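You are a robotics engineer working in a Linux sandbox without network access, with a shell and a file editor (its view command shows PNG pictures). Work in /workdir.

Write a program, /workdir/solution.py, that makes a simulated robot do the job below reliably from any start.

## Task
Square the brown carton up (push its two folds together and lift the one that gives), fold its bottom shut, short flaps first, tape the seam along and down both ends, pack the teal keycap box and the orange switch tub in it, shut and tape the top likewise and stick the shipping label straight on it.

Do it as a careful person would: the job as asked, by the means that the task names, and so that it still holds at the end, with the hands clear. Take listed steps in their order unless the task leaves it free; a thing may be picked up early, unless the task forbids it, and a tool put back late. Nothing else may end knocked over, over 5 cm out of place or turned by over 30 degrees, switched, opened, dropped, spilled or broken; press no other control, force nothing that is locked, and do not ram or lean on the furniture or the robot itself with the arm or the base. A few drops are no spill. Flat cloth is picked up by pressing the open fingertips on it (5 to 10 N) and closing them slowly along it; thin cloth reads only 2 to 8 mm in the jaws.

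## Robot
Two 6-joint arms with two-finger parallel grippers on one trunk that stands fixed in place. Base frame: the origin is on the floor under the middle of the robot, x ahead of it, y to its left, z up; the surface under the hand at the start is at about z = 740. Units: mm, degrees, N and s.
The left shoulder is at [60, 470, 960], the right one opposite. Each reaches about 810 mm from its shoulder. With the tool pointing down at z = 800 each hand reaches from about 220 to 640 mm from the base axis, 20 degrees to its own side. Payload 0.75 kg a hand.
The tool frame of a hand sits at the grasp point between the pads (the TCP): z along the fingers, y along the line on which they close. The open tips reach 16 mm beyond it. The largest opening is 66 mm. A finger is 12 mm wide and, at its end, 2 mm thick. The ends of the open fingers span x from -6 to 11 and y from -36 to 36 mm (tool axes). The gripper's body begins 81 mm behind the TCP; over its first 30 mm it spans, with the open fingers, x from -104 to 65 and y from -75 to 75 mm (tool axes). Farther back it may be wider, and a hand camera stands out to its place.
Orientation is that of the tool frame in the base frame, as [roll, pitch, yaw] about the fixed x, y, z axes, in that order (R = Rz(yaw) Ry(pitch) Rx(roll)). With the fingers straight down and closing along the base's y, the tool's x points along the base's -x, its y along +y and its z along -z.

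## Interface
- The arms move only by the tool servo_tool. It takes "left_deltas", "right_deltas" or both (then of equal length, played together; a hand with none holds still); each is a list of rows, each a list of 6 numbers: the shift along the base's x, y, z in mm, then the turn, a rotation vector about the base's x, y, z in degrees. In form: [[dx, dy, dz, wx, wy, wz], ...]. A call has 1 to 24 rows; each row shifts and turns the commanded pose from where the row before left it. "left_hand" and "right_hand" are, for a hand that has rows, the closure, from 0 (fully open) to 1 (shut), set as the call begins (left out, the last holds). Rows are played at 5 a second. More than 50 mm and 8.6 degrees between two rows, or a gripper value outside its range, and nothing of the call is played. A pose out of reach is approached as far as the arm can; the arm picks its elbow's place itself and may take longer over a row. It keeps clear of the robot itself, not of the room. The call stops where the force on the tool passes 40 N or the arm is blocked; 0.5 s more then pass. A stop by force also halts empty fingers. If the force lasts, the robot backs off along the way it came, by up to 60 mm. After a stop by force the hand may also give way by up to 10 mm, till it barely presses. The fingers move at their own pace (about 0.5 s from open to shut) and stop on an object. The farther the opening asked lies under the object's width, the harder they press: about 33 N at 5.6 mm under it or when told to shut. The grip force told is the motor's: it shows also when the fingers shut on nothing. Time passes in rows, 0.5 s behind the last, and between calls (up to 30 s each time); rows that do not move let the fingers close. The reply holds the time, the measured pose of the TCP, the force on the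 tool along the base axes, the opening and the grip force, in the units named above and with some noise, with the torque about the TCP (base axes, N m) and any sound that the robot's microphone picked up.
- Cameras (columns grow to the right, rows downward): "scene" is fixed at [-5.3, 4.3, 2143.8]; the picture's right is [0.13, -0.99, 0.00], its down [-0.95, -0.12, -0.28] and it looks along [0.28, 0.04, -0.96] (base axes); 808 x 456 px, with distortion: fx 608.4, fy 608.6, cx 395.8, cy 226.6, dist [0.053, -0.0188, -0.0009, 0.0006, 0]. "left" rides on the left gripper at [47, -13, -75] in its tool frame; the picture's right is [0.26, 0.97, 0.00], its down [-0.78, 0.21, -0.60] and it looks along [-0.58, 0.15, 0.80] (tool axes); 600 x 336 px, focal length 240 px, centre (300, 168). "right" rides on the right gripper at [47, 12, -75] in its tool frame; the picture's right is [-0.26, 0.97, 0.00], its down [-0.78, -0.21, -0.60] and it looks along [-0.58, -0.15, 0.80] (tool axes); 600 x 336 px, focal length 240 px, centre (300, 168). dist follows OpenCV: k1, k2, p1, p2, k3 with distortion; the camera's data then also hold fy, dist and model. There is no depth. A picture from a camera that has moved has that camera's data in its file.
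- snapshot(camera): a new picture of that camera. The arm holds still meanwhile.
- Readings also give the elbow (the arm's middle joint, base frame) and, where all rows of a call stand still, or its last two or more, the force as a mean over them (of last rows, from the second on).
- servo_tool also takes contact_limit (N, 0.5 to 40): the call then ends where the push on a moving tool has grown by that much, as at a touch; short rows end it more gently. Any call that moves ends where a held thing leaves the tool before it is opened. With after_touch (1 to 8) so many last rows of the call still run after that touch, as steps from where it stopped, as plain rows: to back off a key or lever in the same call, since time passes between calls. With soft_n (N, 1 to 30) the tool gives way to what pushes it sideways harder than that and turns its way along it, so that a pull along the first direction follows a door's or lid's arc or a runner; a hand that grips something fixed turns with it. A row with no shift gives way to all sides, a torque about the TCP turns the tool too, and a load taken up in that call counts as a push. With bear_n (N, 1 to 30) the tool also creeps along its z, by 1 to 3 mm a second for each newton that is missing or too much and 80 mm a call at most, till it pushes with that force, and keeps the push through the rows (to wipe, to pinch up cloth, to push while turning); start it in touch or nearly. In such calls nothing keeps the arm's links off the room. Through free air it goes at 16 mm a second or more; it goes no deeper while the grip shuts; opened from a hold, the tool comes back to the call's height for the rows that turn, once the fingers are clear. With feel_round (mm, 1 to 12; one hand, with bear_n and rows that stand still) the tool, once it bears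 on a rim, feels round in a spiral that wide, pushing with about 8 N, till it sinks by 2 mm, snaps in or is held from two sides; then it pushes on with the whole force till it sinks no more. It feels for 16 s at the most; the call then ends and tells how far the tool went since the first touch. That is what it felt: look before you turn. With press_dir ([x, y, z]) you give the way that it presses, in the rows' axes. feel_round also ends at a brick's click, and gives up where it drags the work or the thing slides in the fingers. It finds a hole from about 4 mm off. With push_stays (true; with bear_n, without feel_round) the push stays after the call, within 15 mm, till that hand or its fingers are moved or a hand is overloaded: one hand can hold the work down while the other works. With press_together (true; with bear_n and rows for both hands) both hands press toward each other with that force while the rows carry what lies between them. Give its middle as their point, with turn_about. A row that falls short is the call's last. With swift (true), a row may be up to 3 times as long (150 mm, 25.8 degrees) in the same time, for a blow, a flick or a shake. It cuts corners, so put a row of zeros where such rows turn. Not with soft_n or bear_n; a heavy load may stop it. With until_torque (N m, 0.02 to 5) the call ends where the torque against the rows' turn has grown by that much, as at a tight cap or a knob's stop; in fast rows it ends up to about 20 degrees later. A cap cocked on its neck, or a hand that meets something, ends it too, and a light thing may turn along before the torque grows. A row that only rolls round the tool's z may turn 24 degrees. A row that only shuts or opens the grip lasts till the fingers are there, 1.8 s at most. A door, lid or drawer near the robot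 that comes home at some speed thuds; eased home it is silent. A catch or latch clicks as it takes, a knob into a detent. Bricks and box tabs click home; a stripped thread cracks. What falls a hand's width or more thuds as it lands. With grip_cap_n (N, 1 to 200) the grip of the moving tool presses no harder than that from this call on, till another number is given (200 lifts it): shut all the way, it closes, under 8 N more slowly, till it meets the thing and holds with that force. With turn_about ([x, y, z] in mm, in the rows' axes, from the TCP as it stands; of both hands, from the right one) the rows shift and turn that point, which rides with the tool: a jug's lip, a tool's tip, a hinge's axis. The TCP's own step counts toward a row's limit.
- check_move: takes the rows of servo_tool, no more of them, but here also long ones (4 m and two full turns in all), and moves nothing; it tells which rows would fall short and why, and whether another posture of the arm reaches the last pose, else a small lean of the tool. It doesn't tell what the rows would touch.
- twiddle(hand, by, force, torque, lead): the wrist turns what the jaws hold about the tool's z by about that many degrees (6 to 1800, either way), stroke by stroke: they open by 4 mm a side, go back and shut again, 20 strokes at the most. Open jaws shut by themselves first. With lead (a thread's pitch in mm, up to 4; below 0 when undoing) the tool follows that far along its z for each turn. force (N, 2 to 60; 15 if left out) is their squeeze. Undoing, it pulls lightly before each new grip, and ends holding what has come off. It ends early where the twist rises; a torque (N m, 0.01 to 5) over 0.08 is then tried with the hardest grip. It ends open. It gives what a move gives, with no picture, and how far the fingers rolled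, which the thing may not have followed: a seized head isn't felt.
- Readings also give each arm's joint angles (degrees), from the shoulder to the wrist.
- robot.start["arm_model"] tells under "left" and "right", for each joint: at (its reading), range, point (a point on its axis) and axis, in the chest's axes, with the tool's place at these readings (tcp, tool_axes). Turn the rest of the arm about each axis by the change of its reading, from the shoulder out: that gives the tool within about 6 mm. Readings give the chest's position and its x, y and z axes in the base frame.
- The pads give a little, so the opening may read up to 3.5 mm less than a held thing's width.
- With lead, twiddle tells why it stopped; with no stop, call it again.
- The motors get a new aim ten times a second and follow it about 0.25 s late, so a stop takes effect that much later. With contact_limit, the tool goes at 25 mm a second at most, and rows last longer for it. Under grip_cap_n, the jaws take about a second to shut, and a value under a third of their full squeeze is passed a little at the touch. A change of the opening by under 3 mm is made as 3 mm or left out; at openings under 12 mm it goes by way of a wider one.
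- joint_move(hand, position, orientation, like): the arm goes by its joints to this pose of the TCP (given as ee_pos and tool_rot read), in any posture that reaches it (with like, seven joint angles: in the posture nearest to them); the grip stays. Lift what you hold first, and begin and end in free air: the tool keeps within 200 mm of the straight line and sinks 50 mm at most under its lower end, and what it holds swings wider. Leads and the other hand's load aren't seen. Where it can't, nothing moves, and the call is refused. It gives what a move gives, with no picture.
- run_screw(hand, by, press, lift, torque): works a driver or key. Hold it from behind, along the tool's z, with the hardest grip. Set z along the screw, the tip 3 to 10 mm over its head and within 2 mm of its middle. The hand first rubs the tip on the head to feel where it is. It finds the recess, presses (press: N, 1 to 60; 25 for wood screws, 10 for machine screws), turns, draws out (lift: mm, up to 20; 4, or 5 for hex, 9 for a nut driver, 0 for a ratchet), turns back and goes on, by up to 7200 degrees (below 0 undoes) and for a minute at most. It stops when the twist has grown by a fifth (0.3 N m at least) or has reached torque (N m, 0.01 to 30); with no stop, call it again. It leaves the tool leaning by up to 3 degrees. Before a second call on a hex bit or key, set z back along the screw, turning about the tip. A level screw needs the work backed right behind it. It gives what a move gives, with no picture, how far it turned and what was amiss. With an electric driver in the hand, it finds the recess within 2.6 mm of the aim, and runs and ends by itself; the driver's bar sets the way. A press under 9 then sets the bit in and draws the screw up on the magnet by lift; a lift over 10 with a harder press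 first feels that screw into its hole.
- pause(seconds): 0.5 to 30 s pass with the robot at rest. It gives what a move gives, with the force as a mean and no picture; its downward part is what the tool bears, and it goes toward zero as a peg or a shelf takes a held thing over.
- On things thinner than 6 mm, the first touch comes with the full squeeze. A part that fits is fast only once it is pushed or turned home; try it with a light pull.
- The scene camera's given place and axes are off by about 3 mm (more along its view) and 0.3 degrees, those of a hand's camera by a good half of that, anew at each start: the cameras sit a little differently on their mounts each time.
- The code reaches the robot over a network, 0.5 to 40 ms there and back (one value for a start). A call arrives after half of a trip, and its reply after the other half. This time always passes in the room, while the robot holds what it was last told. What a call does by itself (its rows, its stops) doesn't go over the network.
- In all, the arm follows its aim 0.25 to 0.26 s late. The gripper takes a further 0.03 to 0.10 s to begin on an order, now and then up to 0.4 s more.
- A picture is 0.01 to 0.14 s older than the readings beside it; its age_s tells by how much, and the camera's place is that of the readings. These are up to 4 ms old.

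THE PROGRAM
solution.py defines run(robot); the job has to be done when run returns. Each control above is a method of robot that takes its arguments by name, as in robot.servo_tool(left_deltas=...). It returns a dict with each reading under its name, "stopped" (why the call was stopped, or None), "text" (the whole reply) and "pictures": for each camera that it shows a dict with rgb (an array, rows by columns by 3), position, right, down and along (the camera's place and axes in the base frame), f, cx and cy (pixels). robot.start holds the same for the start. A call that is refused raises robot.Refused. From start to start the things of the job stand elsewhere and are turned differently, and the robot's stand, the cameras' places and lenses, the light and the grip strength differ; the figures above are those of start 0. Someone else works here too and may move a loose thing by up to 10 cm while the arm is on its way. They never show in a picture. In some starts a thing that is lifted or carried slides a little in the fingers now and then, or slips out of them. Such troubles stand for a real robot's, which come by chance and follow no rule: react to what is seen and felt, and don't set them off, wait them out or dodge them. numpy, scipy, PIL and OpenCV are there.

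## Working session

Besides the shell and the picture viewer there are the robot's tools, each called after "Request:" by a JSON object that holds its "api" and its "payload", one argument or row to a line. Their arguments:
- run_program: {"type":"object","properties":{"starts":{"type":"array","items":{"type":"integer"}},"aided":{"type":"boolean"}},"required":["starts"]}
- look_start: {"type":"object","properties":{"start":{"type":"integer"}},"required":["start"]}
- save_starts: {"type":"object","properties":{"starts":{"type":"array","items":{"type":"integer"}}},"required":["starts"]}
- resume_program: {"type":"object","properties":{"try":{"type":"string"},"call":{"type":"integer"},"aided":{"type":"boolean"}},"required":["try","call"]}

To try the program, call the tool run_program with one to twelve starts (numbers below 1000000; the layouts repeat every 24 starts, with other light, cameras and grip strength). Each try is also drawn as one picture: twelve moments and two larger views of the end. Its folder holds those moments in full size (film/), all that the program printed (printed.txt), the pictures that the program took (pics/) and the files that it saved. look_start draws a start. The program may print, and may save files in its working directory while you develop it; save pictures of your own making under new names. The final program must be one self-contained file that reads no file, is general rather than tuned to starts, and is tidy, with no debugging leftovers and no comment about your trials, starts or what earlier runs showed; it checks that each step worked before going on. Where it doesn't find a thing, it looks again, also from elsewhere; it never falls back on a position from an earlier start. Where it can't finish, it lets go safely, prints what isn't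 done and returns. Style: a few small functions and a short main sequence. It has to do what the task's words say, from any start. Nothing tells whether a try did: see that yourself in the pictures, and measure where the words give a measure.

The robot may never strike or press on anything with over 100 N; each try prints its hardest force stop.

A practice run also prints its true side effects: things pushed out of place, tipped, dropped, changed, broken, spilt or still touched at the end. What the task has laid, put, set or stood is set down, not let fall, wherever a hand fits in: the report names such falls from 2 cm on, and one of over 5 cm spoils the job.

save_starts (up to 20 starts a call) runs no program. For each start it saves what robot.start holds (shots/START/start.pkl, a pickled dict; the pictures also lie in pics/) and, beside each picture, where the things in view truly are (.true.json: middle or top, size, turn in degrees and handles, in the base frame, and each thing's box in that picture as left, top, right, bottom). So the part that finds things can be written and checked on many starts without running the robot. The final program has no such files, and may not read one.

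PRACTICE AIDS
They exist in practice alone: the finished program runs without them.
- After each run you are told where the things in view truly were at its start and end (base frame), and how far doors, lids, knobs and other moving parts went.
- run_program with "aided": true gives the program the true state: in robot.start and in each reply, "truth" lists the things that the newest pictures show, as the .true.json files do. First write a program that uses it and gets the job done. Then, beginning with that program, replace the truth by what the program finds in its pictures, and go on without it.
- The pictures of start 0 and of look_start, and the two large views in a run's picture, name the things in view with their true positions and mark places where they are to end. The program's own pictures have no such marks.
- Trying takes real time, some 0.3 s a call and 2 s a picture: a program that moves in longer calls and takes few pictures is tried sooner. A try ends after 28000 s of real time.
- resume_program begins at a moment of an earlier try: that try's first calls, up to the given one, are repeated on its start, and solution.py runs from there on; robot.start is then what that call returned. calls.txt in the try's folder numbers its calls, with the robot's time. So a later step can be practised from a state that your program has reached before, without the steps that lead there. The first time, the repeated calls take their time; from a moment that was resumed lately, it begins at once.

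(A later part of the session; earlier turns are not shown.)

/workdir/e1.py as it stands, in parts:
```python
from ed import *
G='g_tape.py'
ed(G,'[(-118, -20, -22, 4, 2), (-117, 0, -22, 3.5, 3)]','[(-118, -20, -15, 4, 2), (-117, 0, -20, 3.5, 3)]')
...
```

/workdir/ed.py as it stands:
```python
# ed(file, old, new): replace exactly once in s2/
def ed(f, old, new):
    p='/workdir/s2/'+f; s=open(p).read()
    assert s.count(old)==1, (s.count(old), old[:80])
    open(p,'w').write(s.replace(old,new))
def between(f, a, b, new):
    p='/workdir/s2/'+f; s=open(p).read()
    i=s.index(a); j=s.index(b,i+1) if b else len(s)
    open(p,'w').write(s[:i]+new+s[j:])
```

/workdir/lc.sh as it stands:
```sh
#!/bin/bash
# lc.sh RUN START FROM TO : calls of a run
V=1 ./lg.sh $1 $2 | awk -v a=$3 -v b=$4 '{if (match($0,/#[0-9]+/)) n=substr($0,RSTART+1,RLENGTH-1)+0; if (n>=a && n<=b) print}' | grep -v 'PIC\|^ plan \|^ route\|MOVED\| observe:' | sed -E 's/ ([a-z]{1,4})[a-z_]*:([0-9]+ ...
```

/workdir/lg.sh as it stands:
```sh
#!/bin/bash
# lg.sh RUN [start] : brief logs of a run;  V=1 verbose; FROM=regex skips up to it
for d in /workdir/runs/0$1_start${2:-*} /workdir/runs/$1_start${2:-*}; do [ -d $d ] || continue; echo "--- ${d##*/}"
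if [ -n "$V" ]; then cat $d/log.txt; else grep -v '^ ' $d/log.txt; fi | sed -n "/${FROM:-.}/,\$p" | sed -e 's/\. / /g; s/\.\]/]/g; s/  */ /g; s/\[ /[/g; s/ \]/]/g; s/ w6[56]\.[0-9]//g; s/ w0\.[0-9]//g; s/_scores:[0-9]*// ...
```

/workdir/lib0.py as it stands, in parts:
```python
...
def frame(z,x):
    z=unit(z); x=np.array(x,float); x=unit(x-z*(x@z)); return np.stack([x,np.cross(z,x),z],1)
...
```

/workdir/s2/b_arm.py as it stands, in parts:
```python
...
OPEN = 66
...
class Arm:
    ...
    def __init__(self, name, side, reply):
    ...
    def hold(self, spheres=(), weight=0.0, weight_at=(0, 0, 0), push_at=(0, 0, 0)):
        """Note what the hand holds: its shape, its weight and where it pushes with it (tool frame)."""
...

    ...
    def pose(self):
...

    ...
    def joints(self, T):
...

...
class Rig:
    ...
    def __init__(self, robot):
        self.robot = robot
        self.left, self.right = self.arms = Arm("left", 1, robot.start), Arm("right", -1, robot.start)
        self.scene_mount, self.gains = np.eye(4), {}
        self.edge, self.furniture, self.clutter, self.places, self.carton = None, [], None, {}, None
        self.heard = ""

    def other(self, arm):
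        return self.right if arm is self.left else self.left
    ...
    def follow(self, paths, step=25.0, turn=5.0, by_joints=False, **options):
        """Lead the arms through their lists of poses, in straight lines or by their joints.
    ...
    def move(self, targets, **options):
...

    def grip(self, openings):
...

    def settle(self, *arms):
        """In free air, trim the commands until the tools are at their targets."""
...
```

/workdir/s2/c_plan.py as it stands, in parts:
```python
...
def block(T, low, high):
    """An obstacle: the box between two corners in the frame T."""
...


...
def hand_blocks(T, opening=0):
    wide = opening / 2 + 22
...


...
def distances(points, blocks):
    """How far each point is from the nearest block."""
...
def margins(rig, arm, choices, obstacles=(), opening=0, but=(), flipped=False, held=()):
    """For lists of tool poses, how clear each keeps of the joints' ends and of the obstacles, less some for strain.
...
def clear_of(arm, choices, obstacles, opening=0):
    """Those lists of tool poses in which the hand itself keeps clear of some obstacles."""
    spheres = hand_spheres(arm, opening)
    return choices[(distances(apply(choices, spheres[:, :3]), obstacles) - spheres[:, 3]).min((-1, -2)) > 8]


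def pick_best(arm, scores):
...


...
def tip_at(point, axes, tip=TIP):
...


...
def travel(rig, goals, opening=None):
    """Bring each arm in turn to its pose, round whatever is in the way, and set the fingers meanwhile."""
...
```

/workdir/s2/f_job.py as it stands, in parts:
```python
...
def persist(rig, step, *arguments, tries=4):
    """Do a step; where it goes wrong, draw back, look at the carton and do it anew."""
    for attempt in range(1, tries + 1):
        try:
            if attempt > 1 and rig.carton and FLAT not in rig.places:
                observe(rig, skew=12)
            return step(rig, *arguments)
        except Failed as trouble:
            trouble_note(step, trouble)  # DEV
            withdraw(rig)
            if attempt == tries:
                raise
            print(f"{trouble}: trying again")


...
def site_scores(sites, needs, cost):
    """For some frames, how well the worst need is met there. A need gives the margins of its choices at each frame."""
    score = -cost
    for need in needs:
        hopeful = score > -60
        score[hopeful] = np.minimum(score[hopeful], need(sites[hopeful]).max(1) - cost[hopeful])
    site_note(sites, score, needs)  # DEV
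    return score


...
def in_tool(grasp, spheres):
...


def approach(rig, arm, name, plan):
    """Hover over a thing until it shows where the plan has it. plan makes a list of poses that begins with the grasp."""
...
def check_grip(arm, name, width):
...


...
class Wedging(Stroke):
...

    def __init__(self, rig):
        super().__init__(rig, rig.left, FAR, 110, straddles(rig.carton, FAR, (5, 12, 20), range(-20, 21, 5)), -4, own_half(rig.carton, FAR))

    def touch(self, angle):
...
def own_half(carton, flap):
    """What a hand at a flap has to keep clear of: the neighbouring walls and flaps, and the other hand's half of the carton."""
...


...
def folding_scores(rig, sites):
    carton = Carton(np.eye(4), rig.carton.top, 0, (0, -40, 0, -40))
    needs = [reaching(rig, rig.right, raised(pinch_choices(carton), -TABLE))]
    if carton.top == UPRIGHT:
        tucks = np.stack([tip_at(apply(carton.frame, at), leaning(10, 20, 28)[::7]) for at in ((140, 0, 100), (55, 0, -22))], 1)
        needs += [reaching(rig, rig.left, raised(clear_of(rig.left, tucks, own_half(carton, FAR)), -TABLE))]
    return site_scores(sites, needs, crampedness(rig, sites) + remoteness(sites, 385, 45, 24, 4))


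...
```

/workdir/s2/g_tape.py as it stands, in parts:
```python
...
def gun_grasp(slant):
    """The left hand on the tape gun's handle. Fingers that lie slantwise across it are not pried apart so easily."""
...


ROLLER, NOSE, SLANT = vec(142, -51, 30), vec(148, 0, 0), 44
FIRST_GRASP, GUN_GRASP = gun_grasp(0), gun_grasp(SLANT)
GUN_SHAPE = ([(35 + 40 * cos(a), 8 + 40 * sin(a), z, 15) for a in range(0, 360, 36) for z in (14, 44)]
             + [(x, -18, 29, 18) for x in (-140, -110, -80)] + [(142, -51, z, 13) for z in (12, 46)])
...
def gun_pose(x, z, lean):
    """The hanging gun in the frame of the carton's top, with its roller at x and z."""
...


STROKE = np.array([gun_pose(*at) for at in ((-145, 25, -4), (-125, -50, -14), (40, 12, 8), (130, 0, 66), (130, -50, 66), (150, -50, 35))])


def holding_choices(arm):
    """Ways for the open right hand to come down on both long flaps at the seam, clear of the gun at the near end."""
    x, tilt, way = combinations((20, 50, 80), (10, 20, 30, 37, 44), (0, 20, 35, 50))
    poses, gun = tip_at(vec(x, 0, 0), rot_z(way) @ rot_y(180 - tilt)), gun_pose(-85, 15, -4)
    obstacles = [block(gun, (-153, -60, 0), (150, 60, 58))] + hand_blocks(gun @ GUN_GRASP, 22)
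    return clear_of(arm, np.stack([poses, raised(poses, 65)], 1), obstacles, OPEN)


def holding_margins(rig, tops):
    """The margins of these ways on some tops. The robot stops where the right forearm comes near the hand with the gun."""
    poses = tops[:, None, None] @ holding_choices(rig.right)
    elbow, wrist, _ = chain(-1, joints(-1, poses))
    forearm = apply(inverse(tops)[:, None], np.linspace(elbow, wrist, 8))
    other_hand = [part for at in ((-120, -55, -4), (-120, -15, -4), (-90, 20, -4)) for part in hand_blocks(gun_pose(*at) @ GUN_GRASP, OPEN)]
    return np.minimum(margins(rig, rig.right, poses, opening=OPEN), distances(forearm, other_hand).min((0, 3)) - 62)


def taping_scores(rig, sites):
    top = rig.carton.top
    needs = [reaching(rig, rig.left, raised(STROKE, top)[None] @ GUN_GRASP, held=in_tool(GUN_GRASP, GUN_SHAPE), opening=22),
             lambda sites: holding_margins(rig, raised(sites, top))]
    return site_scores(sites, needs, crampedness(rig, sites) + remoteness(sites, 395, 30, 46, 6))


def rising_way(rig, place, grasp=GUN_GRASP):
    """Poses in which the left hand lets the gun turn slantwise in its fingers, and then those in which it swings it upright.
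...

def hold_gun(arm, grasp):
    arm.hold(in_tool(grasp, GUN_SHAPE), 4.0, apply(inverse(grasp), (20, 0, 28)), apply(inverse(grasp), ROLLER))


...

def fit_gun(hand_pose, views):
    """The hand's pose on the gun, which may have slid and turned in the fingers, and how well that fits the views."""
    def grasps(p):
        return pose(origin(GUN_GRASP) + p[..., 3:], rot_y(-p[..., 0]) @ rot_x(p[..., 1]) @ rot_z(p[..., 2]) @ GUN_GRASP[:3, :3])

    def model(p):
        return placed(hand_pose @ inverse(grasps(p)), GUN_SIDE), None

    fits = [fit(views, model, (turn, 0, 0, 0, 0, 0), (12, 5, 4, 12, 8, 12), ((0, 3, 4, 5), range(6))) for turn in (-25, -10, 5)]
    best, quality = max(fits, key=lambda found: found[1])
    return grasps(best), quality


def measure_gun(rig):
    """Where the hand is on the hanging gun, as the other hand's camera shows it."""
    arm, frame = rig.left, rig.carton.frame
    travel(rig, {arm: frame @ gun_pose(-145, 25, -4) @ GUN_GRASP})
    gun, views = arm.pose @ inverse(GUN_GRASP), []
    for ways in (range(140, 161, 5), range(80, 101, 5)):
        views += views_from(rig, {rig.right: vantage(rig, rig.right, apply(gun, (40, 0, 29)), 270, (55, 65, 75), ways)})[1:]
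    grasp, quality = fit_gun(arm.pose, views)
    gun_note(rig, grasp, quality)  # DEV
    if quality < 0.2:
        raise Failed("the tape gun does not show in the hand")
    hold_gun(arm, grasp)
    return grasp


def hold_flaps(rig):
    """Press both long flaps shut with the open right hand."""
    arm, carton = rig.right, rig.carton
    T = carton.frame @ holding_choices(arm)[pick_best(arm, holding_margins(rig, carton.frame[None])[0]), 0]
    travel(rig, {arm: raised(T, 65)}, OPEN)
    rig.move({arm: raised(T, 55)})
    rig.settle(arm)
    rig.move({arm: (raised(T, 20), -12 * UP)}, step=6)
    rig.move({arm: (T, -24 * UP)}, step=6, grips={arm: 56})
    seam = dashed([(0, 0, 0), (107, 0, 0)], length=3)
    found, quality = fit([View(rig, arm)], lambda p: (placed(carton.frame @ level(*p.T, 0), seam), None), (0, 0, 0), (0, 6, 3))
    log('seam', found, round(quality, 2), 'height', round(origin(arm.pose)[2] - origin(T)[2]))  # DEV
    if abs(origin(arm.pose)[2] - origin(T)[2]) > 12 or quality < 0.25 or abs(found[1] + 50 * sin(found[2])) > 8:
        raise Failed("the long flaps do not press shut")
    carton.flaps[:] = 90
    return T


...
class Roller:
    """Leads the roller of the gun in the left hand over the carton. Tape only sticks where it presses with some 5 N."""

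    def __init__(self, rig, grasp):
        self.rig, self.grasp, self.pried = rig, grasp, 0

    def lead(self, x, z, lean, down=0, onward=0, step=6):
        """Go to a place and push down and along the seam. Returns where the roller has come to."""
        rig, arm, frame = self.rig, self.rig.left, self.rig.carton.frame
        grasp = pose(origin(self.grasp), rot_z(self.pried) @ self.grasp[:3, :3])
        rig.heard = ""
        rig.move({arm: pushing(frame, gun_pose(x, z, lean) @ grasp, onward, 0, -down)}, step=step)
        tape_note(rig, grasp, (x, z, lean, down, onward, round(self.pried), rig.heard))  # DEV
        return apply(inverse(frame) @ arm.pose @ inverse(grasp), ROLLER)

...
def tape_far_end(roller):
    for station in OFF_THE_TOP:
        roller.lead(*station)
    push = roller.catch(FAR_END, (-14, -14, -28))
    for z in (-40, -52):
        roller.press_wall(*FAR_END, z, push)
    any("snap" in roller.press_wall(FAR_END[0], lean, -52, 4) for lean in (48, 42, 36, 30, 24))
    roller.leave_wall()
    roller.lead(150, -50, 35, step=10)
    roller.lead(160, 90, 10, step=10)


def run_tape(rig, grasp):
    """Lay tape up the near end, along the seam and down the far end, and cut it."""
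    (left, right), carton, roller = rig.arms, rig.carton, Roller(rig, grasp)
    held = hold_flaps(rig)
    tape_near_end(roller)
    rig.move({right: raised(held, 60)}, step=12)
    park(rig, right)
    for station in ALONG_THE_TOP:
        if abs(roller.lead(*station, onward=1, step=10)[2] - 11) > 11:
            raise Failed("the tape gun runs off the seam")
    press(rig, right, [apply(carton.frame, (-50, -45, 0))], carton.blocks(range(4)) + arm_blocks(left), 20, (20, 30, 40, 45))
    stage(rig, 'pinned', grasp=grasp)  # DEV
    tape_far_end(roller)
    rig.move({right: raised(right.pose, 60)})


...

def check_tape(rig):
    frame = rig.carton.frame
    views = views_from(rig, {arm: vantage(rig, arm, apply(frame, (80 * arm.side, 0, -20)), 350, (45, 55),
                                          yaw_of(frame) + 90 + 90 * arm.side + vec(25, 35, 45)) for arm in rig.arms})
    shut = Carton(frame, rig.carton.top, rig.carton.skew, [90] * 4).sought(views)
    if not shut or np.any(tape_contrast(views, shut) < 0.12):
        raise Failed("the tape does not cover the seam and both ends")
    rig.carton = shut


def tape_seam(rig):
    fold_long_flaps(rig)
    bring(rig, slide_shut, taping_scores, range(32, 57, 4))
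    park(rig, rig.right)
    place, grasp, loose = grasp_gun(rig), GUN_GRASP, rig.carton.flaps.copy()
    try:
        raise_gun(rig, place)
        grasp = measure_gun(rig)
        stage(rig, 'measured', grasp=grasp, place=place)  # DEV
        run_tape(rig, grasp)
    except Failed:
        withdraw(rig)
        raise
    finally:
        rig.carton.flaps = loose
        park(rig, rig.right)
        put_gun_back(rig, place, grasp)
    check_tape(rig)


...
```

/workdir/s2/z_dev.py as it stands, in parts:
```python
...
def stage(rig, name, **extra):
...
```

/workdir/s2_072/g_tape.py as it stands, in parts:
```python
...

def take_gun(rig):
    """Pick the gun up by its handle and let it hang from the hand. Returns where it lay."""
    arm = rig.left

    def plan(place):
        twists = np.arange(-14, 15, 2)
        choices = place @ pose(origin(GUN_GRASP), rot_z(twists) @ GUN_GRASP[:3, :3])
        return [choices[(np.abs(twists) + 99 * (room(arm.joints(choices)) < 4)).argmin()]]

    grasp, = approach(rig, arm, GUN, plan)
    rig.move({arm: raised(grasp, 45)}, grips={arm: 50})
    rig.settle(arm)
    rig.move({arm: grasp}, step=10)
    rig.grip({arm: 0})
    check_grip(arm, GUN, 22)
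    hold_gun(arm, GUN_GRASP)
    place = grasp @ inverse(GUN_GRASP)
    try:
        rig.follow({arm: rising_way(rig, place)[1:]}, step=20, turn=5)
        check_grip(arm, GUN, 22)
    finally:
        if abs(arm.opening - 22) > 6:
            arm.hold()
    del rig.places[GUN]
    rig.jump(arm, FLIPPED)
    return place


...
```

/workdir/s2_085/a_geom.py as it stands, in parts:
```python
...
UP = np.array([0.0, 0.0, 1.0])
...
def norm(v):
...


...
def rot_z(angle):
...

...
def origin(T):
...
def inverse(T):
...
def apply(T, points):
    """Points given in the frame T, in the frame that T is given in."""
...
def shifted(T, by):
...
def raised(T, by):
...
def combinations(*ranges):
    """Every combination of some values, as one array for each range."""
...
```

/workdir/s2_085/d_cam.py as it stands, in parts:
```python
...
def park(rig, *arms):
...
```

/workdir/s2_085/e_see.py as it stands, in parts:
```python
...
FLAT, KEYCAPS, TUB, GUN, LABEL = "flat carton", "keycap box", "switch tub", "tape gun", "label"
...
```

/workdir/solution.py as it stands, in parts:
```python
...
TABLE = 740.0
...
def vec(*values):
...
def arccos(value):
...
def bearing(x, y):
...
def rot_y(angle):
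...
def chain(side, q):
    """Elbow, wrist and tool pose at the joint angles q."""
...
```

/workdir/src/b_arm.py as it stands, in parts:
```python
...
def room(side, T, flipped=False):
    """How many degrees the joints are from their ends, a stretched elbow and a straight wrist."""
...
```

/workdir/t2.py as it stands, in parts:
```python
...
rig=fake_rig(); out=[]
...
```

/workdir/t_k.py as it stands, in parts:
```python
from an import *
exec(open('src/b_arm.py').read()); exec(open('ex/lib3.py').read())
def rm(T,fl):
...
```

```bash
cd /workdir && cat > /tmp/e.py <<'E'
from ed import *
ed('f_job.py','''    score = -cost
    for need in needs:
        hopeful = score > -60''','''    score = 10 - cost
    for need in needs:
        hopeful = score > -50''')
ed('f_job.py','''            if attempt > 1 and rig.carton and FLAT not in rig.places:
''','''            put_gun_back(rig)
            if attempt > 1 and rig.carton and FLAT not in rig.places:
''')
ed('b_arm.py','''        self.heard = ""

''','''        self.heard, self.gun_home, self.gun_grasp = "", None, None

''')
ed('g_tape.py','combinations((20, 50, 80), (10, 20, 30, 37, 44), (0, 20, 35, 50))','combinations((20, 50, 80), (30, 37, 44), (20, 35, 50))')
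between('g_tape.py','def hold_gun(','def fit_gun(','''def hold_gun(rig, grasp):
    rig.gun_grasp = grasp
    rig.left.hold(in_tool(grasp, GUN_SHAPE), 4.0, apply(inverse(grasp), (20, 0, 28)), apply(inverse(grasp), ROLLER))


def take_gun(rig):
    arm = rig.left

    def plan(place):
        twists = np.arange(-14, 15, 2)
        choices = place @ pose(origin(FIRST_GRASP), rot_z(twists) @ FIRST_GRASP[:3, :3])
        return [choices[(np.abs(twists) + 99 * (room(arm.joints(choices)) < 6)).argmin()]]

    grasp, = approach(rig, arm, GUN, plan)
    rig.move({arm: raised(grasp, 45)}, grips={arm: 50})
    rig.settle(arm)
    rig.move({arm: grasp}, step=10)
    rig.grip({arm: 0})
    check_grip(arm, GUN, 22)
    hold_gun(rig, GUN_GRASP)
    del rig.places[GUN]
    rig.gun_home = grasp @ inverse(FIRST_GRASP)
    slanting, swinging = rising_way(rig, rig.gun_home)
    rig.follow({arm: slanting}, step=10, grip_cap_n=6)
    rig.move({arm: arm.target}, grip_cap_n=200)
    rig.follow({arm: swinging}, step=20, turn=5, batch=12)
    check_grip(arm, GUN, 22)


def put_gun_back(rig):
    """Lay the tape gun back where it was taken from, if it was."""
    arm = rig.left
    if rig.gun_home is None:
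        return
    park(rig, rig.right)
    if len(arm.held):
        way = np.concatenate(rising_way(rig, rig.gun_home, rig.gun_grasp))
        if origin(arm.pose)[1] < 300:
            travel(rig, {arm: way[-1]})
        rig.follow({arm: list(way[norm(origin(way) - origin(arm.pose)).argmin()::-1])}, step=15, turn=4, batch=12, grip_cap_n=200)
        arm.hold()
    rig.places[GUN], rig.gun_home = rig.gun_home, None
    rig.grip({arm: 50})
    rig.move({arm: raised(arm.target, 100)})


''')
ed('g_tape.py','''    hold_gun(arm, grasp)
    return grasp
''','''    hold_gun(rig, grasp)
''')
ed('g_tape.py','''    travel(rig, {arm: raised(T, 65)}, OPEN)
    rig.move({arm: raised(T, 55)})
    rig.settle(arm)
    rig.move({arm: (raised(T, 20), -12 * UP)}, step=6)
''','''    beyond = carton.frame[:3, 1] * (carton.frame[:3, 1] @ T[:3, 2])  # so that the farther finger lands outside its flap
    travel(rig, {arm: shifted(T, 26 * beyond + 65 * UP)}, OPEN)
    rig.move({arm: shifted(T, 26 * beyond + 55 * UP)})
    rig.settle(arm)
    rig.move({arm: (shifted(T, 16 * beyond + 20 * UP), -12 * UP)}, step=6)
''')
ed('g_tape.py','''step=6, grips={arm: 56})
    seam''','''step=6, grips={arm: 60})
    seam''')
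ed('g_tape.py','''    carton.flaps[:] = 90
    return T
''','''    return T
''')
ed('g_tape.py','''    def __init__(self, rig, grasp):
        self.rig, self.grasp, self.pried = rig, grasp, 0
''','''    def __init__(self, rig):
        self.rig, self.pried = rig, 0
''')
ed('g_tape.py','pose(origin(self.grasp), rot_z(self.pried) @ self.grasp[:3, :3])','pose(origin(rig.gun_grasp), rot_z(self.pried) @ rig.gun_grasp[:3, :3])')
ed('g_tape.py','def run_tape(rig, grasp):','def run_tape(rig):')
ed('g_tape.py','Roller(rig, grasp)','Roller(rig)')
ed('g_tape.py',"stage(rig, 'pinned', grasp=grasp)","stage(rig, 'pinned')")
between('g_tape.py','    place, grasp, loose = grasp_gun','    check_tape(rig)\n\n\n#','''    take_gun(rig)
    measure_gun(rig)
    stage(rig, 'measured')  # DEV
    run_tape(rig)
    put_gun_back(rig)
''')
E
python3 /tmp/e.py; cat ex/t3.py; cat mk.sh; cat s2/e_see.py | sed -n '/^def vantage/,$p'
```

```text
def experiment(rig):
    grasp = D.extra['grasp']
    (left, right), carton = rig.arms, rig.carton
    def roller(): return apply(inverse(carton.frame) @ left.pose @ inverse(grasp), ROLLER)
    def lead(stations, step=6, pic=False):
        for x, z, lean, forward_push, upward_push in stations:
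            rig.heard = ""
            rig.move({left: pushing(carton.frame, gun_pose(x, z, lean) @ grasp, forward_push, 0, upward_push)}, step=step)
            if pic: View(rig, right)
            tape_note(rig, grasp, (round(x), z, lean, forward_push, upward_push, rig.heard))
    held = hold_flaps(rig)
    lead([(-140, 20, -4, 0, 0), (-130, -50, -4, 0, 0)], step=15)
    rig.settle(left)
    lead([(-122, -50, -4, 0.5, 0)], step=2)
    for push in (1, 1.5, 2, 2.5, 3, 3.5, 4, 4.5, 5, 5.5, 6):
        lead([(roller()[0], -38, -4, push, 0)]); h = rig.heard
        lead([(roller()[0], -52, -4, push, 0)]); h += rig.heard
        if "rip" in h or roller()[0] > -70: break
    for z in (-38, -24, -10, 2):
        lead([(roller()[0], z, -4, push + .5, 0)])
    View(rig, right)
    lead([(-126, 5, -4, 0, 0), (-126, 28, -4, 0, 0), (-98, 28, -4, 0, 0), (-96, 10, -4, 0, -9)])
    rig.move({right: raised(held, 60)}, step=12)
    rig.move({right: shifted(held, 60 * UP - 170 * carton.frame[:3, 1])})
    lead(ALONG_THE_TOP, step=10)
    lead([(85, 90, 10, 0, 0)], step=10)
    frame = carton.frame
    views_from(rig, {right: vantage(rig, right, apply(frame, (-100, 0, -20)), 300, (45, 55), yaw_of(frame) + vec(25, 35, 45))})
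#!/bin/bash
# mk.sh [last step | experiment file] : build a development solution.py
cd /workdir; cat s2/[a-z]_*.py > solution.py
case "$1" in [0-9]*) echo "LAST = $1" >> solution.py;; ?*) cat "$1" >> solution.py;; esac; python3 -c "import solution"
def vantage(rig, arm, at, distance, tilts, ways=range(0, 360, 30), rolls=range(0, 360, 30)):
    """A pose from which an arm's camera shows a point above its fingers; a way is a bearing along which it looks."""
    tilt, way, roll = combinations(tilts, ways, rolls)
    axes = rot_z(way) @ rot_y(180 - tilt) @ rot_z(roll)
    choices = pose(at - distance * axes[..., 2], axes @ rot_x(-17)) @ inverse(arm.eye)
    return best_poses(rig, arm, choices[:, None], [rig.carton.blocks() if rig.carton else []], OPEN)[0]


def views_from(rig, poses):
    """Pictures from the scene camera and from some hands at these poses."""
    travel(rig, poses, OPEN)
    rig.wait()
    return [View(rig)] + [View(rig, arm) for arm in poses]


def overviews(rig):
    """Pictures of all of the table that the arms reach, one after another."""
    for arm, x, y in ((rig.left, 470, 520), (rig.right, 430, -290), (rig.left, 470, 230), (rig.right, 450, -50)):
        yield views_from(rig, {arm: vantage(rig, arm, vec(x, y, TABLE), 390, (0, 15, 30))})
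        park(rig, arm)


def locate(rig, name, views):
    """Find a thing again near its last place; failing that, look all over the table."""
    near, stray = origin(rig.places.get(name, np.eye(4))), 300 if name == FLAT else 140
    found = find(rig, views, name, near[:2] - stray, near[:2] + stray, near[2]) if name in rig.places else None
    if found is None:
        park(rig)
        found = find(rig, sum(overviews(rig), []), name)
    if found is None:
        raise Failed(f"the {name} is not to be seen")
    rig.places[name] = found
    return found


def survey(rig):
    views = calibrate(rig)
    for more in itertools.islice(overviews(rig), 2):
        views += more[1:]
    balance(rig, views)
    find_furniture(rig, views)
    for name in THINGS:
        found = find(rig, views, name)
        rig.places[name] = locate(rig, name, views) if found is None else found


# ---------------------------------------------------------------- the standing carton

FAR, LEFT, NEAR, RIGHT = range(4)
UPRIGHT, UPSIDE_DOWN = 98, 170  # the height of the upper flaps when shut; upside down it stands on open flaps
FLAP = 74


class Carton:
    """The standing carton: its place, its height, how far it is out of square and the angles of its upper flaps."""

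    def __init__(self, place, top, skew=0, flaps=(0, 0, 0, 0)):
        self.top, self.skew, self.flaps = top, skew, np.array(flaps, float)
        self.frame = level(*origin(place)[:2], yaw_of(place), TABLE + top)
        self.sizes = [(157, 6 - top), (218, 3 - top)] * 2 + [(146, FLAP), (214, FLAP)] * 2

    def panels(self, x, y, yaw, skew, *flaps):
        """Frames of the walls and of the flaps, with x outward and y along the hinge."""
        across = 77 * vec(sin(skew), cos(skew), 0)
        hinges = [pose((107, 0, -6), rot_z(-skew)), pose(across - 3 * UP, rot_z(90)),
                  pose((-107, 0, -6), rot_z(180 - skew)), pose(-across - 3 * UP, rot_z(270))]
        hinges = [level(x, y, yaw, TABLE + self.top) @ hinge for hinge in hinges]
        return np.stack(hinges + [hinge @ pose(axes=rot_y(-angle)) for hinge, angle in zip(hinges, flaps)], -3)

    def state(self):
        return np.r_[origin(self.frame)[:2], yaw_of(self.frame), self.skew, self.flaps]

    def flap(self, which, angle):
        return self.panels(*self.state())[which] @ pose(axes=rot_y(-angle))

    def blocks(self, which=range(8)):
        frames = self.panels(*self.state())
        return [block(frames[i], (-2, -self.sizes[i][0] / 2, 0), (2, self.sizes[i][0] / 2, self.sizes[i][1])) for i in which]

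    def model(self, states):
        frames, dashes = self.panels(*states.T), []
        for i, (width, height) in enumerate(self.sizes):
            outline = rectangle(0, height, -width / 2, width / 2, 2 * (i < 4))[:, ::-1]
            dashes.append(placed(frames[:, i], dashed(outline[:4] if i > 3 else np.roll(outline[:4], 1, 0))))
        return np.concatenate(dashes, 1), frames

    def fitted(self, views, shift, turn, skew, flaps):
        def doubt(states):
            angles = states[:, 4:]
            return (8 * (1 - np.exp(-((angles - self.flaps) / 20) ** 2)) + np.maximum(angles - 92, 0)).sum(1)

        groups = [(0, 1, 2), (0, 1, 2, 3), (3,)] + [(4,), (5,), (6,), (7,)] * bool(flaps)
        state, quality = fit(views, self.model, self.state(), (shift, shift, turn, skew, *[flaps] * 4), groups, self.sizes, doubt)
        return type(self)(level(*state[:3]), self.top, state[3], state[4:]), quality

    def sought(self, views, skew=5):
        """The carton as some views show it, even if it has been moved; None if it does not fit them."""
        flaps, enough = (90, 0.2) if self.flaps.min() < 90 else (0, 0.17)
        found = [self.fitted(views, 25, 10, skew, flaps)]
        if found[0][1] < enough + 0.035:
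            states = self.state() + np.random.default_rng(0).uniform(-1, 1, (16, 1500, 8)) * vec(190, 190, 60, 0, 0, 0, 0, 0)
            scores = np.array([support(views, self.model(some)[0], None, (), 9)[0] for some in states])
            hopeful = states.reshape(-1, 8)[np.argsort(-scores.ravel())[:60]]
            while len(hopeful) and len(found) < 6:
                found.append(type(self)(level(*hopeful[0, :3]), self.top, self.skew, self.flaps).fitted(views, 22, 10, skew, flaps))
                hopeful = hopeful[norm(hopeful - hopeful[0]) > 25]
        carton, quality = max(found, key=lambda pair: pair[1])
        carton_note(self, carton, quality, len(views))  # DEV
        return carton if quality > enough else None


class LyingCarton(Carton):
    """The squared carton as it lies on a long wall. Its place is that of the middle of this wall."""

    def panels(self, x, y, yaw, *angles):
        frames = super().panels(0, 0, 0, *angles)
        hinge = level(x, y, yaw) @ pose((0, -47, 2), rot_x(90) @ rot_z(270))
        return (hinge @ inverse(frames[..., LEFT, :, :]))[..., None, :, :] @ frames


def views_of_carton(rig, arms, distance=400, ways=(75, 90, 105)):
    """Pictures of the carton from above and from the sides of some arms."""
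    at = origin(rig.carton.frame) - 15 * UP
    return views_from(rig, {arm: vantage(rig, arm, at, distance, (35, 45), np.multiply(ways, -arm.side)) for arm in arms})


def observe(rig, skew=5):
    """Look at the carton and bring what is known of it up to date. Returns the pictures."""
    for look in ((), (440, (45, 60))):
        views = views_of_carton(rig, rig.arms, *look)
        found = rig.carton.sought(views, skew)
        if found:
            rig.carton = found
            return views
    raise Failed("the carton is not to be seen as it should be")
```

```bash
cd /workdir && ./mk.sh 6 && echo "TRIES = 1" >> solution.py && LAST=6 python3 dry.py 4
```

```text
start 4 edge 306.0
    site squaring_scores:1283 [411.  55.] -100 margins [15, 18, 11, 11] score 7 here -1013
    slide clearance 30.0 12 15 [501 220 -54] [486 145 -54] [411  70 -92]
    site squaring_scores:1283 [411.  55.] -100 margins [15, 18, 11, 11] score 7 here -1012
    slide clearance 30.0 7 10 [486 145 -54] [411  70 -92]
    site squaring_scores:1283 [411.  55.] -100 margins [15, 18, 11, 11] score 7 here -1004
    slide clearance 55.0 3 3 [426  85 -84]
    site squaring_scores:1283 [411.  55.] -100 margins [15, 18, 11, 11] score 7 here 7
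    site folding_scores:1707 [406.  50.] 24 margins [16] score 9 here -1009
    site folding_scores:1707 [406.  50.] 24 margins [16] score 9 here 9
    site taping_scores:1766 [406.  35.] 44 margins [18, 18] score 9 here -1004
    site taping_scores:1766 [406.  35.] 44 margins [18, 18] score 9 here 9
    seam [0. 0. 0.] 1 height 0
    calls 210 cpu 5 
```

Request:
{"api": "resume_program", "payload": {
  "try": "086_start4",
  "call": 349,
  "aided": true
}}

```text
start 4: the program ran to its end; ended at 641 s after 54 calls; force stops 0; side effects: parcel gun is still touched; picture: runs/092_start4/film.png
truly, at the start (base frame, mm): teal keycap box middle [411.0, -232.0, 756.0], turned -144.0 degrees; brown carton inside top [414.0, 258.0, 818.0], turned -54.0 degrees; orange switch tub middle [457.0, -50.0, 771.0], turned 177.0 degrees; shipping label middle [634.0, -122.0, 815.0], turned -101.0 degrees; brown carton left bottom flap middle [363.0, 259.0, 748.0], turned to 0.0 degrees (shut 90.0, open 0.0); brown carton left wall middle [428.0, 306.0, 748.0], turned to 2.0 degrees (shut 90.0, open 0.0); brown carton front bottom flap middle [378.0, 232.0, 742.0], turned to 0.0 degrees (shut 90.0, open 0.0); brown carton left top flap middle [493.0, 353.0, 748.0], turned to 0.0 degrees (shut 90.0, open 0.0); brown carton front top flap middle [513.0, 331.0, 742.0], turned to 0.0 degrees (shut 90.0, open 0.0); brown carton back bottom flap middle [466.0, 111.0, 751.0], turned to 0.0 degrees (shut 90.0, open 0.0); brown carton back wall middle [534.0, 160.0, 751.0], turned to 178.0 degrees (shut 90.0, open 0.0); brown carton back top flap middle [602.0, 209.0, 751.0], turned to 0.0 degrees (shut 90.0, open 0.0); blue tape gun middle [504.0, 537.0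, 769.0], turned 11.0 degrees
truly, at the end (base frame, mm): brown carton middle [356.0, 53.0, 861.0], turned -138.0 degrees; teal keycap box middle [419.0, -338.0, 756.0], turned 179.0 degrees; brown carton inside top [407.0, -4.0, 901.0], turned -138.0 degrees; orange switch tub middle [580.0, -338.0, 771.0], turned 135.0 degrees; shipping label middle [634.0, -122.0, 815.0], turned -101.0 degrees; blue tape gun middle [249.0, -103.0, 1122.0], turned -2.0 degrees; brown carton front bottom flap middle [376.0, 31.0, 930.0], turned to 52.9 degrees (shut 90.0, open 0.0); brown carton back bottom flap middle [434.0, -43.0, 932.0], turned to 49.6 degrees (shut 90.0, open 0.0); brown carton left bottom flap middle [455.0, 41.0, 904.0], turned to 88.8 degrees (shut 90.0, open 0.0); brown carton right bottom flap middle [355.0, -53.0, 904.0], turned to 88.7 degrees (shut 90.0, open 0.0); brown carton right wall middle [326.0, -77.0, 861.0], turned to 87.4 degrees (shut 90.0, open 0.0); brown carton left top flap middle [484.0, 66.0, 782.0], turned to 0.3 degrees (shut 90.0, open 0.0); brown carton front top flap middle [355.0, 54.0, 778.0], turned to -1.3 degrees (shut 90.0, open 0.0); brown carton right top flap middle [325.0, -77.0, 782.0], turned to -0.0 degrees (shut 90.0, open 0.0); label feeder middle [666.0, -128.0, 777.0], turned -101.0 degrees
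truly, parts that move: brown carton left bottom flap turns from 90 (shut) to 0 (open) degrees: 0 at the start, 0 to 89.7 on the way, 88.8 at the end; brown carton left wall turns from 90 (shut) to 0 (open) degrees: 2 at the start, 2 to 88.2 on the way, 87.4 at the end; brown carton front bottom flap turns from 90 (shut) to 0 (open) degrees: 0 at the start, 0 to 84.7 on the way, 52.9 at the end; brown carton left top flap turns from 90 (shut) to 0 (open) degrees: 0 at the start, 0 to 0.3 on the way, 0.3 at the end; brown carton front top flap turns from 90 (shut) to 0 (open) degrees: 0 at the start, -1.4 to 1.8 on the way, -1.3 at the end; brown carton back bottom flap turns from 90 (shut) to 0 (open) degrees: 0 at the start, 0 to 90 on the way, 49.6 at the end; brown carton back wall turns from 90 (shut) to 0 (open) degrees: 178 at the start, 91.8 to 178 on the way, 92.6 at the end; brown carton back top flap turns from 90 (shut) to 0 (open) degrees: 0 at the start, -1 to 6 on the way, 1.4 at the end
```

```bash
cd /workdir && ./lg.sh 92; grep "^ roller" runs/092_start4/log.txt
```

```text
--- 092_start4
resumed /workdir/runs/086_start4/state_556.30.pkl 556.3
site taping [406 35] 44 [18, 18] score 9 here -1004
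MOVED brown carton ([362.0, 148.0, 861.0], 353) [345.0, 89.0, 861.0] #354 drag:1076 [array([64, -32, 66], dtype=int32), array([21, -194, 65], dtype=int32)]
MOVED brown carton back wall ([425.0, 8.0, 861.0], 353) [449.0, -23.0, 861.0] #354 drag:1076 [array([1, 107, 66], dtype=int32), array([-41, -54, 65], dtype=int32)]
carton #361 P0 q0.34 [405 36 42 2 90 54 86 51] 
site taping [406 35] 44 [18, 18] score 9 here 9
find tape gun m0.60 q0.39 [512 540] 11 err [2 2.8] 0.4
gun q0.45 [-2.7 1 -2.6 0.9 -6.2 0] true [5.8 -5.1 0.3] roller err [-2.4 -1.1 2]
== measured call 389 t 626 cpu 7 grip 20.5 MB 354
seam [0 -1.2 -1.9] 0.34 height 17
TROUBLE tape_seam the long flaps do not press shut #397 [('run_tape', 1943), ('hold_flaps', 1870)]
TROUBLE run the long flaps do not press shut #400 [('run_tape', 1943), ('hold_flaps', 1870)]
```

```bash
cd /workdir && W=170 ./lc.sh 92 4 389 400; python3 sh.py 92_4 9:10
```

```text
 #389 stag2298 slip[6 -5 0] C348,93,-138 bbf=49 bw=92 fbf=52 lbf=88 lw=87 rbf=88 rw=87
== measured call 389 t 626 cpu 7 grip 20.5 MB 354
 #390 hold1861 r[436 70 989] e[2 0 1] F[-9 -13 -3] slip[6 -5 0] C348,93,-138 bbf=49 bw=92 fbf=52 lbf=88 lw=87 rbf=88 rw=87
 #391 hold1862 r[437 70 977] e[2 0 -1] F[14 15 2] slip[6 -5 0] C348,93,-138 bbf=49 bw=92 fbf=52 lbf=88 lw=87 rbf=88 rw=87
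 #392 hold1863 r[434 70 981] e[0 0 2] F[10 12 1] slip[6 -5 0] C348,93,-138 bbf=49 bw=92 fbf=52 lbf=88 lw=87 rbf=88 rw=87
 #393 hold1863 r[434 70 981] e[0 0 2] F[-7 -7 -1] slip[6 -5 0] C348,93,-138 bbf=49 bw=92 fbf=52 lbf=88 lw=87 rbf=88 rw=87
 #394 hold1863 r[435 70 978] e[0 0 -1] F[-11 -13 -4] slip[6 -4 0] C348,93,-138 bbf=49 bw=92 fbf=52 lbf=88 lw=87 rbf=88 rw=87
 #395 hold1864 r[432 71 941] e[-6 4 -2] F[5 8 8] slip[6 -4 0] C356,84,-139 bbf=74 bw=92 fbf=65 lbf=89 lw=87 rbf=89 rw=87
 #396 hold1865 r[432 71 941] e[-10 10 17] F[0 2 23] w61.8 slip[6 -5 0] C355,83,-138 bbf=74 bw=92 fbf=65 lbf=89 lw=87 rbf=89 rw=87
seam [0 -1.2 -1.9] 0.34 height 17
TROUBLE tape_seam the long flaps do not press shut #397 [('run_tape', 1943), ('hold_flaps', 1870)]
 #398 with1052 l[267 -96 1172] e[-1 0 -4] F[-3 15 -11] w21.9 slip[6 -4 0] C355,83,-138 bbf=74 bw=92 fbf=65 lbf=89 lw=87 rw=87
 #399 with1051 r[432 70 940] e[-10 9 17] F[-5 -4 20] slip[6 -5 0] C357,81,-138 bbf=74 bw=92 fbf=66 lbf=89 lw=87 rw=87
 #400 with1052 r[432 27 993] e[-2 0 -2] F[8 10 0] slip[6 -5 0] C356,53,-138 bbf=49 bw=92 fbf=52 lbf=88 lw=87 rw=87
TROUBLE run the long flaps do not press shut #400 [('run_tape', 1943), ('hold_flaps', 1870)]
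```

View /workdir/v/a.png

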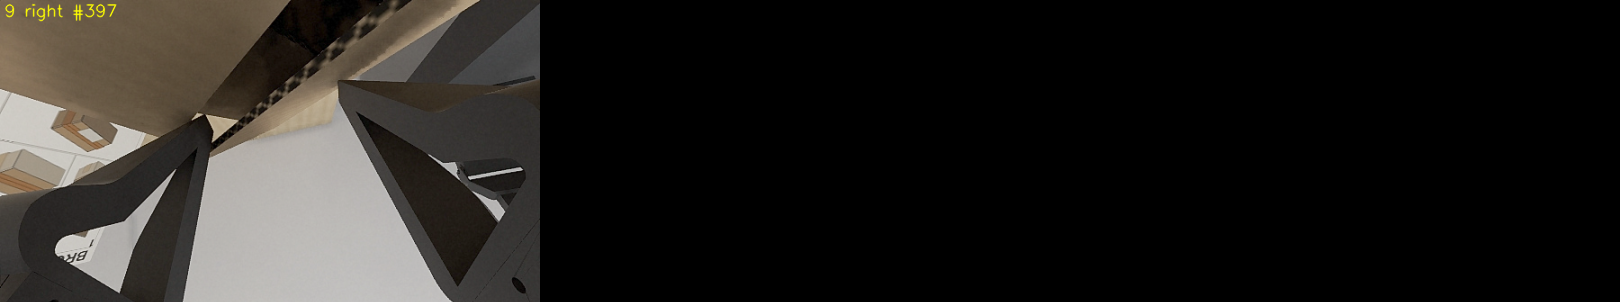

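```bash
cd /workdir && cat > /tmp/e.py <<'E'
from ed import *
between('g_tape.py','def holding_choices(','def taping_scores(','''def holding_choices(arm):
    """Ways for the open right hand to press both long flaps shut, clear of the gun at the near end.

    The fingers come down well across the seam, so that neither gets in between the flaps, and only then turn."""
    x, tilt, way = combinations((20, 50, 80), (30, 37, 44), (20, 35, 50))
    poses = np.stack([tip_at(vec(x, 0, up), rot_z(np.minimum(way, most)) @ rot_y(180 - tilt))
                      for up, most in ((65, 15), (22, 15), (12, 90), (0, 90), (65, 90))], 1)
    gun = gun_pose(-85, 15, -4)
    return clear_of(arm, poses, [block(gun, (-153, -60, 0), (150, 60, 58))], OPEN)


def holding_margins(rig, tops):
    """The margins of these ways on some tops. The robot stops where the right forearm comes near the hand with the gun."""
    poses = tops[:, None, None] @ holding_choices(rig.right)
    elbow, wrist, _ = chain(-1, joints(-1, poses[:, :, -2:]))
    forearm = apply(inverse(tops)[:, None], np.linspace(elbow, wrist, 8))
    other_hand = [part for at in ((-120, -55, -4), (-120, -15, -4), (-90, 20, -4)) for part in hand_blocks(gun_pose(*at) @ GUN_GRASP, OPEN)]
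    return np.minimum(margins(rig, rig.right, poses, opening=OPEN), distances(forearm, other_hand).min((0, 3)) - 62)


''')
ed('g_tape.py','''STROKE = np.array([gun_pose(*at) for at in ((-145, 25, -4), (-125, -50, -14), (40, 12, 8), (130, 0, 66), (130, -50, 66), (150, -50, 35))])
''','''WAITING = shifted(gun_pose(-145, 35, -4), (0, 90, 0))
STROKE = np.array([WAITING, *(gun_pose(*at) for at in ((-140, 20, -4), (-125, -50, -14), (40, 12, 8), (130, 0, 66), (130, -50, 66), (150, -50, 35)))])
''')
ed('g_tape.py','frame @ gun_pose(-145, 25, -4) @ GUN_GRASP})','frame @ WAITING @ GUN_GRASP})')
between('g_tape.py','    T = carton.frame @ holding_choices(arm)[pick','    seam = dashed','''    above, *landing, T, _ = carton.frame @ holding_choices(arm)[pick_best(arm, holding_margins(rig, carton.frame[None])[0])]
    travel(rig, {arm: above}, OPEN)
    rig.move({arm: raised(above, -10)})
    rig.settle(arm)
    rig.follow({arm: [(down, -6 * UP) for down in landing]}, step=6, turn=4)
    rig.move({arm: (T, -24 * UP)}, step=6, grips={arm: 60})
''')
E
python3 /tmp/e.py;  ./mk.sh 6 && echo "TRIES = 1" >> solution.py && LAST=6 python3 dry.py -v 4 | tail -22; python3 - <<'E'
from solution import *
class A: side=-1
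c=holding_choices(A); print(len(c)); print(apply(c[:,3],TIP)[:,0], arccos(-c[:,3,2,2]), bearing(c[:,3,0,2],c[:,3,1,2]))
E
```

```text
     plan lead_long_flap:1632 l 17
     plan press_flat:1650 l 19
     plan press_flat:1650 r 19
     route press_flat:1651 r 4 16
     plan views_of_carton:1009 l 19
     plan views_of_carton:1009 r 19
    site taping_scores:1770 [406. -25.] 40 margins [-3, 5] score -6 here -1004
     plan slide_shut:1477 l 19
     plan slide_shut:1477 r 19
     plan views_of_carton:1009 l 19
     plan views_of_carton:1009 r 19
    site taping_scores:1770 [406. -25.] 40 margins [-3, 5] score -6 here -6
     route measure_gun:1849 l 4 16
     plan measure_gun:1852 r 17
     plan measure_gun:1852 r 19
     plan hold_flaps:1863 r 5
     route hold_flaps:1864 r 4 16
    seam [0. 0. 0.] 1 height 0
     plan press:1879 r 20
    [34.4 41.7 11.2 18.1 83.4 -6.1]
    TROUBLE tape_seam the left arm does not reach [ 533.   71. 1189.] #199 [('rows_needed', 256), ('leg', 249)]
    calls 199 cpu 6 
3
[80. 80. 80.] [30. 30. 30.] [20. 35. 50.]
```

```bash
cd /workdir && cat > /tmp/e.py <<'E'
from ed import *
ed('g_tape.py','''    return clear_of(arm, poses, [block(gun, (-153, -60, 0), (150, 60, 58))], OPEN)
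''','''    return poses[clear_of(arm, poses[:, -2:], [block(gun, (-153, -60, 0), (150, 60, 58))] + hand_blocks(gun @ GUN_GRASP, 22), OPEN)]
''')
ed('c_plan.py','''    """Those lists of tool poses in which the hand itself keeps clear of some obstacles."""''','''    """In which lists of tool poses the hand itself keeps clear of some obstacles."""''')
ed('c_plan.py','''    return choices[(distances(apply(choices, spheres[:, :3]), obstacles) - spheres[:, 3]).min((-1, -2)) > 8]''','''    return (distances(apply(choices, spheres[:, :3]), obstacles) - spheres[:, 3]).min((-1, -2)) > 8''')
ed('f_job.py','raised(clear_of(rig.left, tucks, own_half(carton, FAR)), -TABLE)','raised(tucks[clear_of(rig.left, tucks, own_half(carton, FAR))], -TABLE)')
E
python3 /tmp/e.py;  ./mk.sh 6 && echo "TRIES = 1" >> solution.py && LAST=6 python3 dry.py -v 4 | tail -16
```

```text
     plan views_of_carton:1009 l 19
     plan views_of_carton:1009 r 19
    site taping_scores:1770 [406.  35.] 44 margins [18, 18] score 9 here -1004
     plan slide_shut:1477 l 19
     plan slide_shut:1477 r 19
     plan views_of_carton:1009 l 19
     plan views_of_carton:1009 r 19
    site taping_scores:1770 [406.  35.] 44 margins [18, 18] score 9 here 9
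     route measure_gun:1849 l 4 16
     plan measure_gun:1852 r 17
     plan measure_gun:1852 r 19
     plan hold_flaps:1863 r 18
     route hold_flaps:1864 r 4 15
    seam [0. 0. 0.] 1 height 0
     plan press:1879 r 20
    calls 210 cpu 6 
```

```bash
cd /workdir && cat > /tmp/e.py <<'E'
from ed import *
ed('g_tape.py','''(130, -50, 66), (150, -50, 35)))])''','''(130, -50, 66), (150, -50, 35), (155, 30, 10)))])''')
ed('g_tape.py','roller.lead(160, 90, 10, step=10)','roller.lead(155, 30, 10, step=10)')
E
python3 /tmp/e.py;  ./mk.sh 6 && echo "TRIES = 1" >> solution.py && LAST=6 python3 dry.py 4 | tail -4
```

```text
    site taping_scores:1770 [406.  35.] 44 margins [18, 18] score 9 here -1004
    site taping_scores:1770 [406.  35.] 44 margins [18, 18] score 9 here 9
    seam [0. 0. 0.] 1 height 0
    calls 210 cpu 5 
```

Request:
{"api": "resume_program", "payload": {
  "try": "086_start4",
  "call": 349,
  "aided": true
}}

```text
start 4: the program ran to its end; ended at 658 s after 71 calls; force stops 0; side effects: parcel gun is still touched; picture: runs/093_start4/film.png
truly, at the start (base frame, mm): teal keycap box middle [411.0, -232.0, 756.0], turned -144.0 degrees; brown carton inside top [414.0, 258.0, 818.0], turned -54.0 degrees; orange switch tub middle [457.0, -50.0, 771.0], turned 177.0 degrees; shipping label middle [634.0, -122.0, 815.0], turned -101.0 degrees; brown carton left bottom flap middle [363.0, 259.0, 748.0], turned to 0.0 degrees (shut 90.0, open 0.0); brown carton left wall middle [428.0, 306.0, 748.0], turned to 2.0 degrees (shut 90.0, open 0.0); brown carton front bottom flap middle [378.0, 232.0, 742.0], turned to 0.0 degrees (shut 90.0, open 0.0); brown carton left top flap middle [493.0, 353.0, 748.0], turned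 to 0.0 degrees (shut 90.0, open 0.0); brown carton front top flap middle [513.0, 331.0, 742.0], turned to 0.0 degrees (shut 90.0, open 0.0); brown carton back bottom flap middle [466.0, 111.0, 751.0], turned to 0.0 degrees (shut 90.0, open 0.0); brown carton back wall middle [534.0, 160.0, 751.0], turned to 178.0 degrees (shut 90.0, open 0.0); brown carton back top flap middle [602.0, 209.0, 751.0], turned to 0.0 degrees (shut 90.0, open 0.0); blue tape gun middle [504.0, 537.0, 769.0], turned 11.0 degrees
truly, at the end (base frame, mm): brown carton middle [348.0, 71.0, 861.0], turned -132.0 degrees; teal keycap box middle [419.0, -338.0, 756.0], turned 179.0 degrees; brown carton inside top [405.0, 20.0, 901.0], turned -132.0 degrees; orange switch tub middle [580.0, -338.0, 771.0], turned 135.0 degrees; shipping label middle [634.0, -122.0, 815.0], turned -101.0 degrees; brown carton back bottom flap middle [435.0, -15.0, 930.0], turned to 52.9 degrees (shut 90.0, open 0.0); blue tape gun middle [283.0, -65.0, 1064.0], turned 54.0 degrees; brown carton left bottom flap middle [448.0, 70.0, 904.0], turned to 89.0 degrees (shut 90.0, open 0.0); brown carton front bottom flap middle [374.0, 48.0, 923.0], turned to 65.0 degrees (shut 90.0, open 0.0); brown carton right bottom flap middle [359.0, -34.0, 904.0], turned to 88.8 degrees (shut 90.0, open 0.0); brown carton back wall middle [458.0, -36.0, 861.0], turned to 92.6 degrees (shut 90.0, open 0.0); brown carton right wall middle [332.0, -62.0, 861.0], turned to 87.4 degrees (shut 90.0, open 0.0); brown carton left top flap middle [474.0, 97.0, 782.0], turned to 0.3 degrees (shut 90.0, open 0.0); brown carton front top flap middle [348.0, 71.0, 778.0], turned to 0.5 degrees (shut 90.0, open 0.0); brown carton right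 top flap middle [332.0, -62.0, 782.0], turned to -0.0 degrees (shut 90.0, open 0.0); label feeder middle [666.0, -128.0, 777.0], turned -101.0 degrees
truly, parts that move: brown carton left bottom flap turns from 90 (shut) to 0 (open) degrees: 0 at the start, 0 to 90 on the way, 89 at the end; brown carton left wall turns from 90 (shut) to 0 (open) degrees: 2 at the start, 2 to 88.2 on the way, 87.4 at the end; brown carton front bottom flap turns from 90 (shut) to 0 (open) degrees: 0 at the start, 0 to 90.3 on the way, 65 at the end; brown carton left top flap turns from 90 (shut) to 0 (open) degrees: 0 at the start, 0 to 0.3 on the way, 0.3 at the end; brown carton front top flap turns from 90 (shut) to 0 (open) degrees: 0 at the start, -0.8 to 1.8 on the way, 0.5 at the end; brown carton back bottom flap turns from 90 (shut) to 0 (open) degrees: 0 at the start, 0 to 90.3 on the way, 52.9 at the end; brown carton back wall turns from 90 (shut) to 0 (open) degrees: 178 at the start, 91.8 to 178 on the way, 92.6 at the end; brown carton back top flap turns from 90 (shut) to 0 (open) degrees: 0 at the start, -1 to 8 on the way, 1.1 at the end
```

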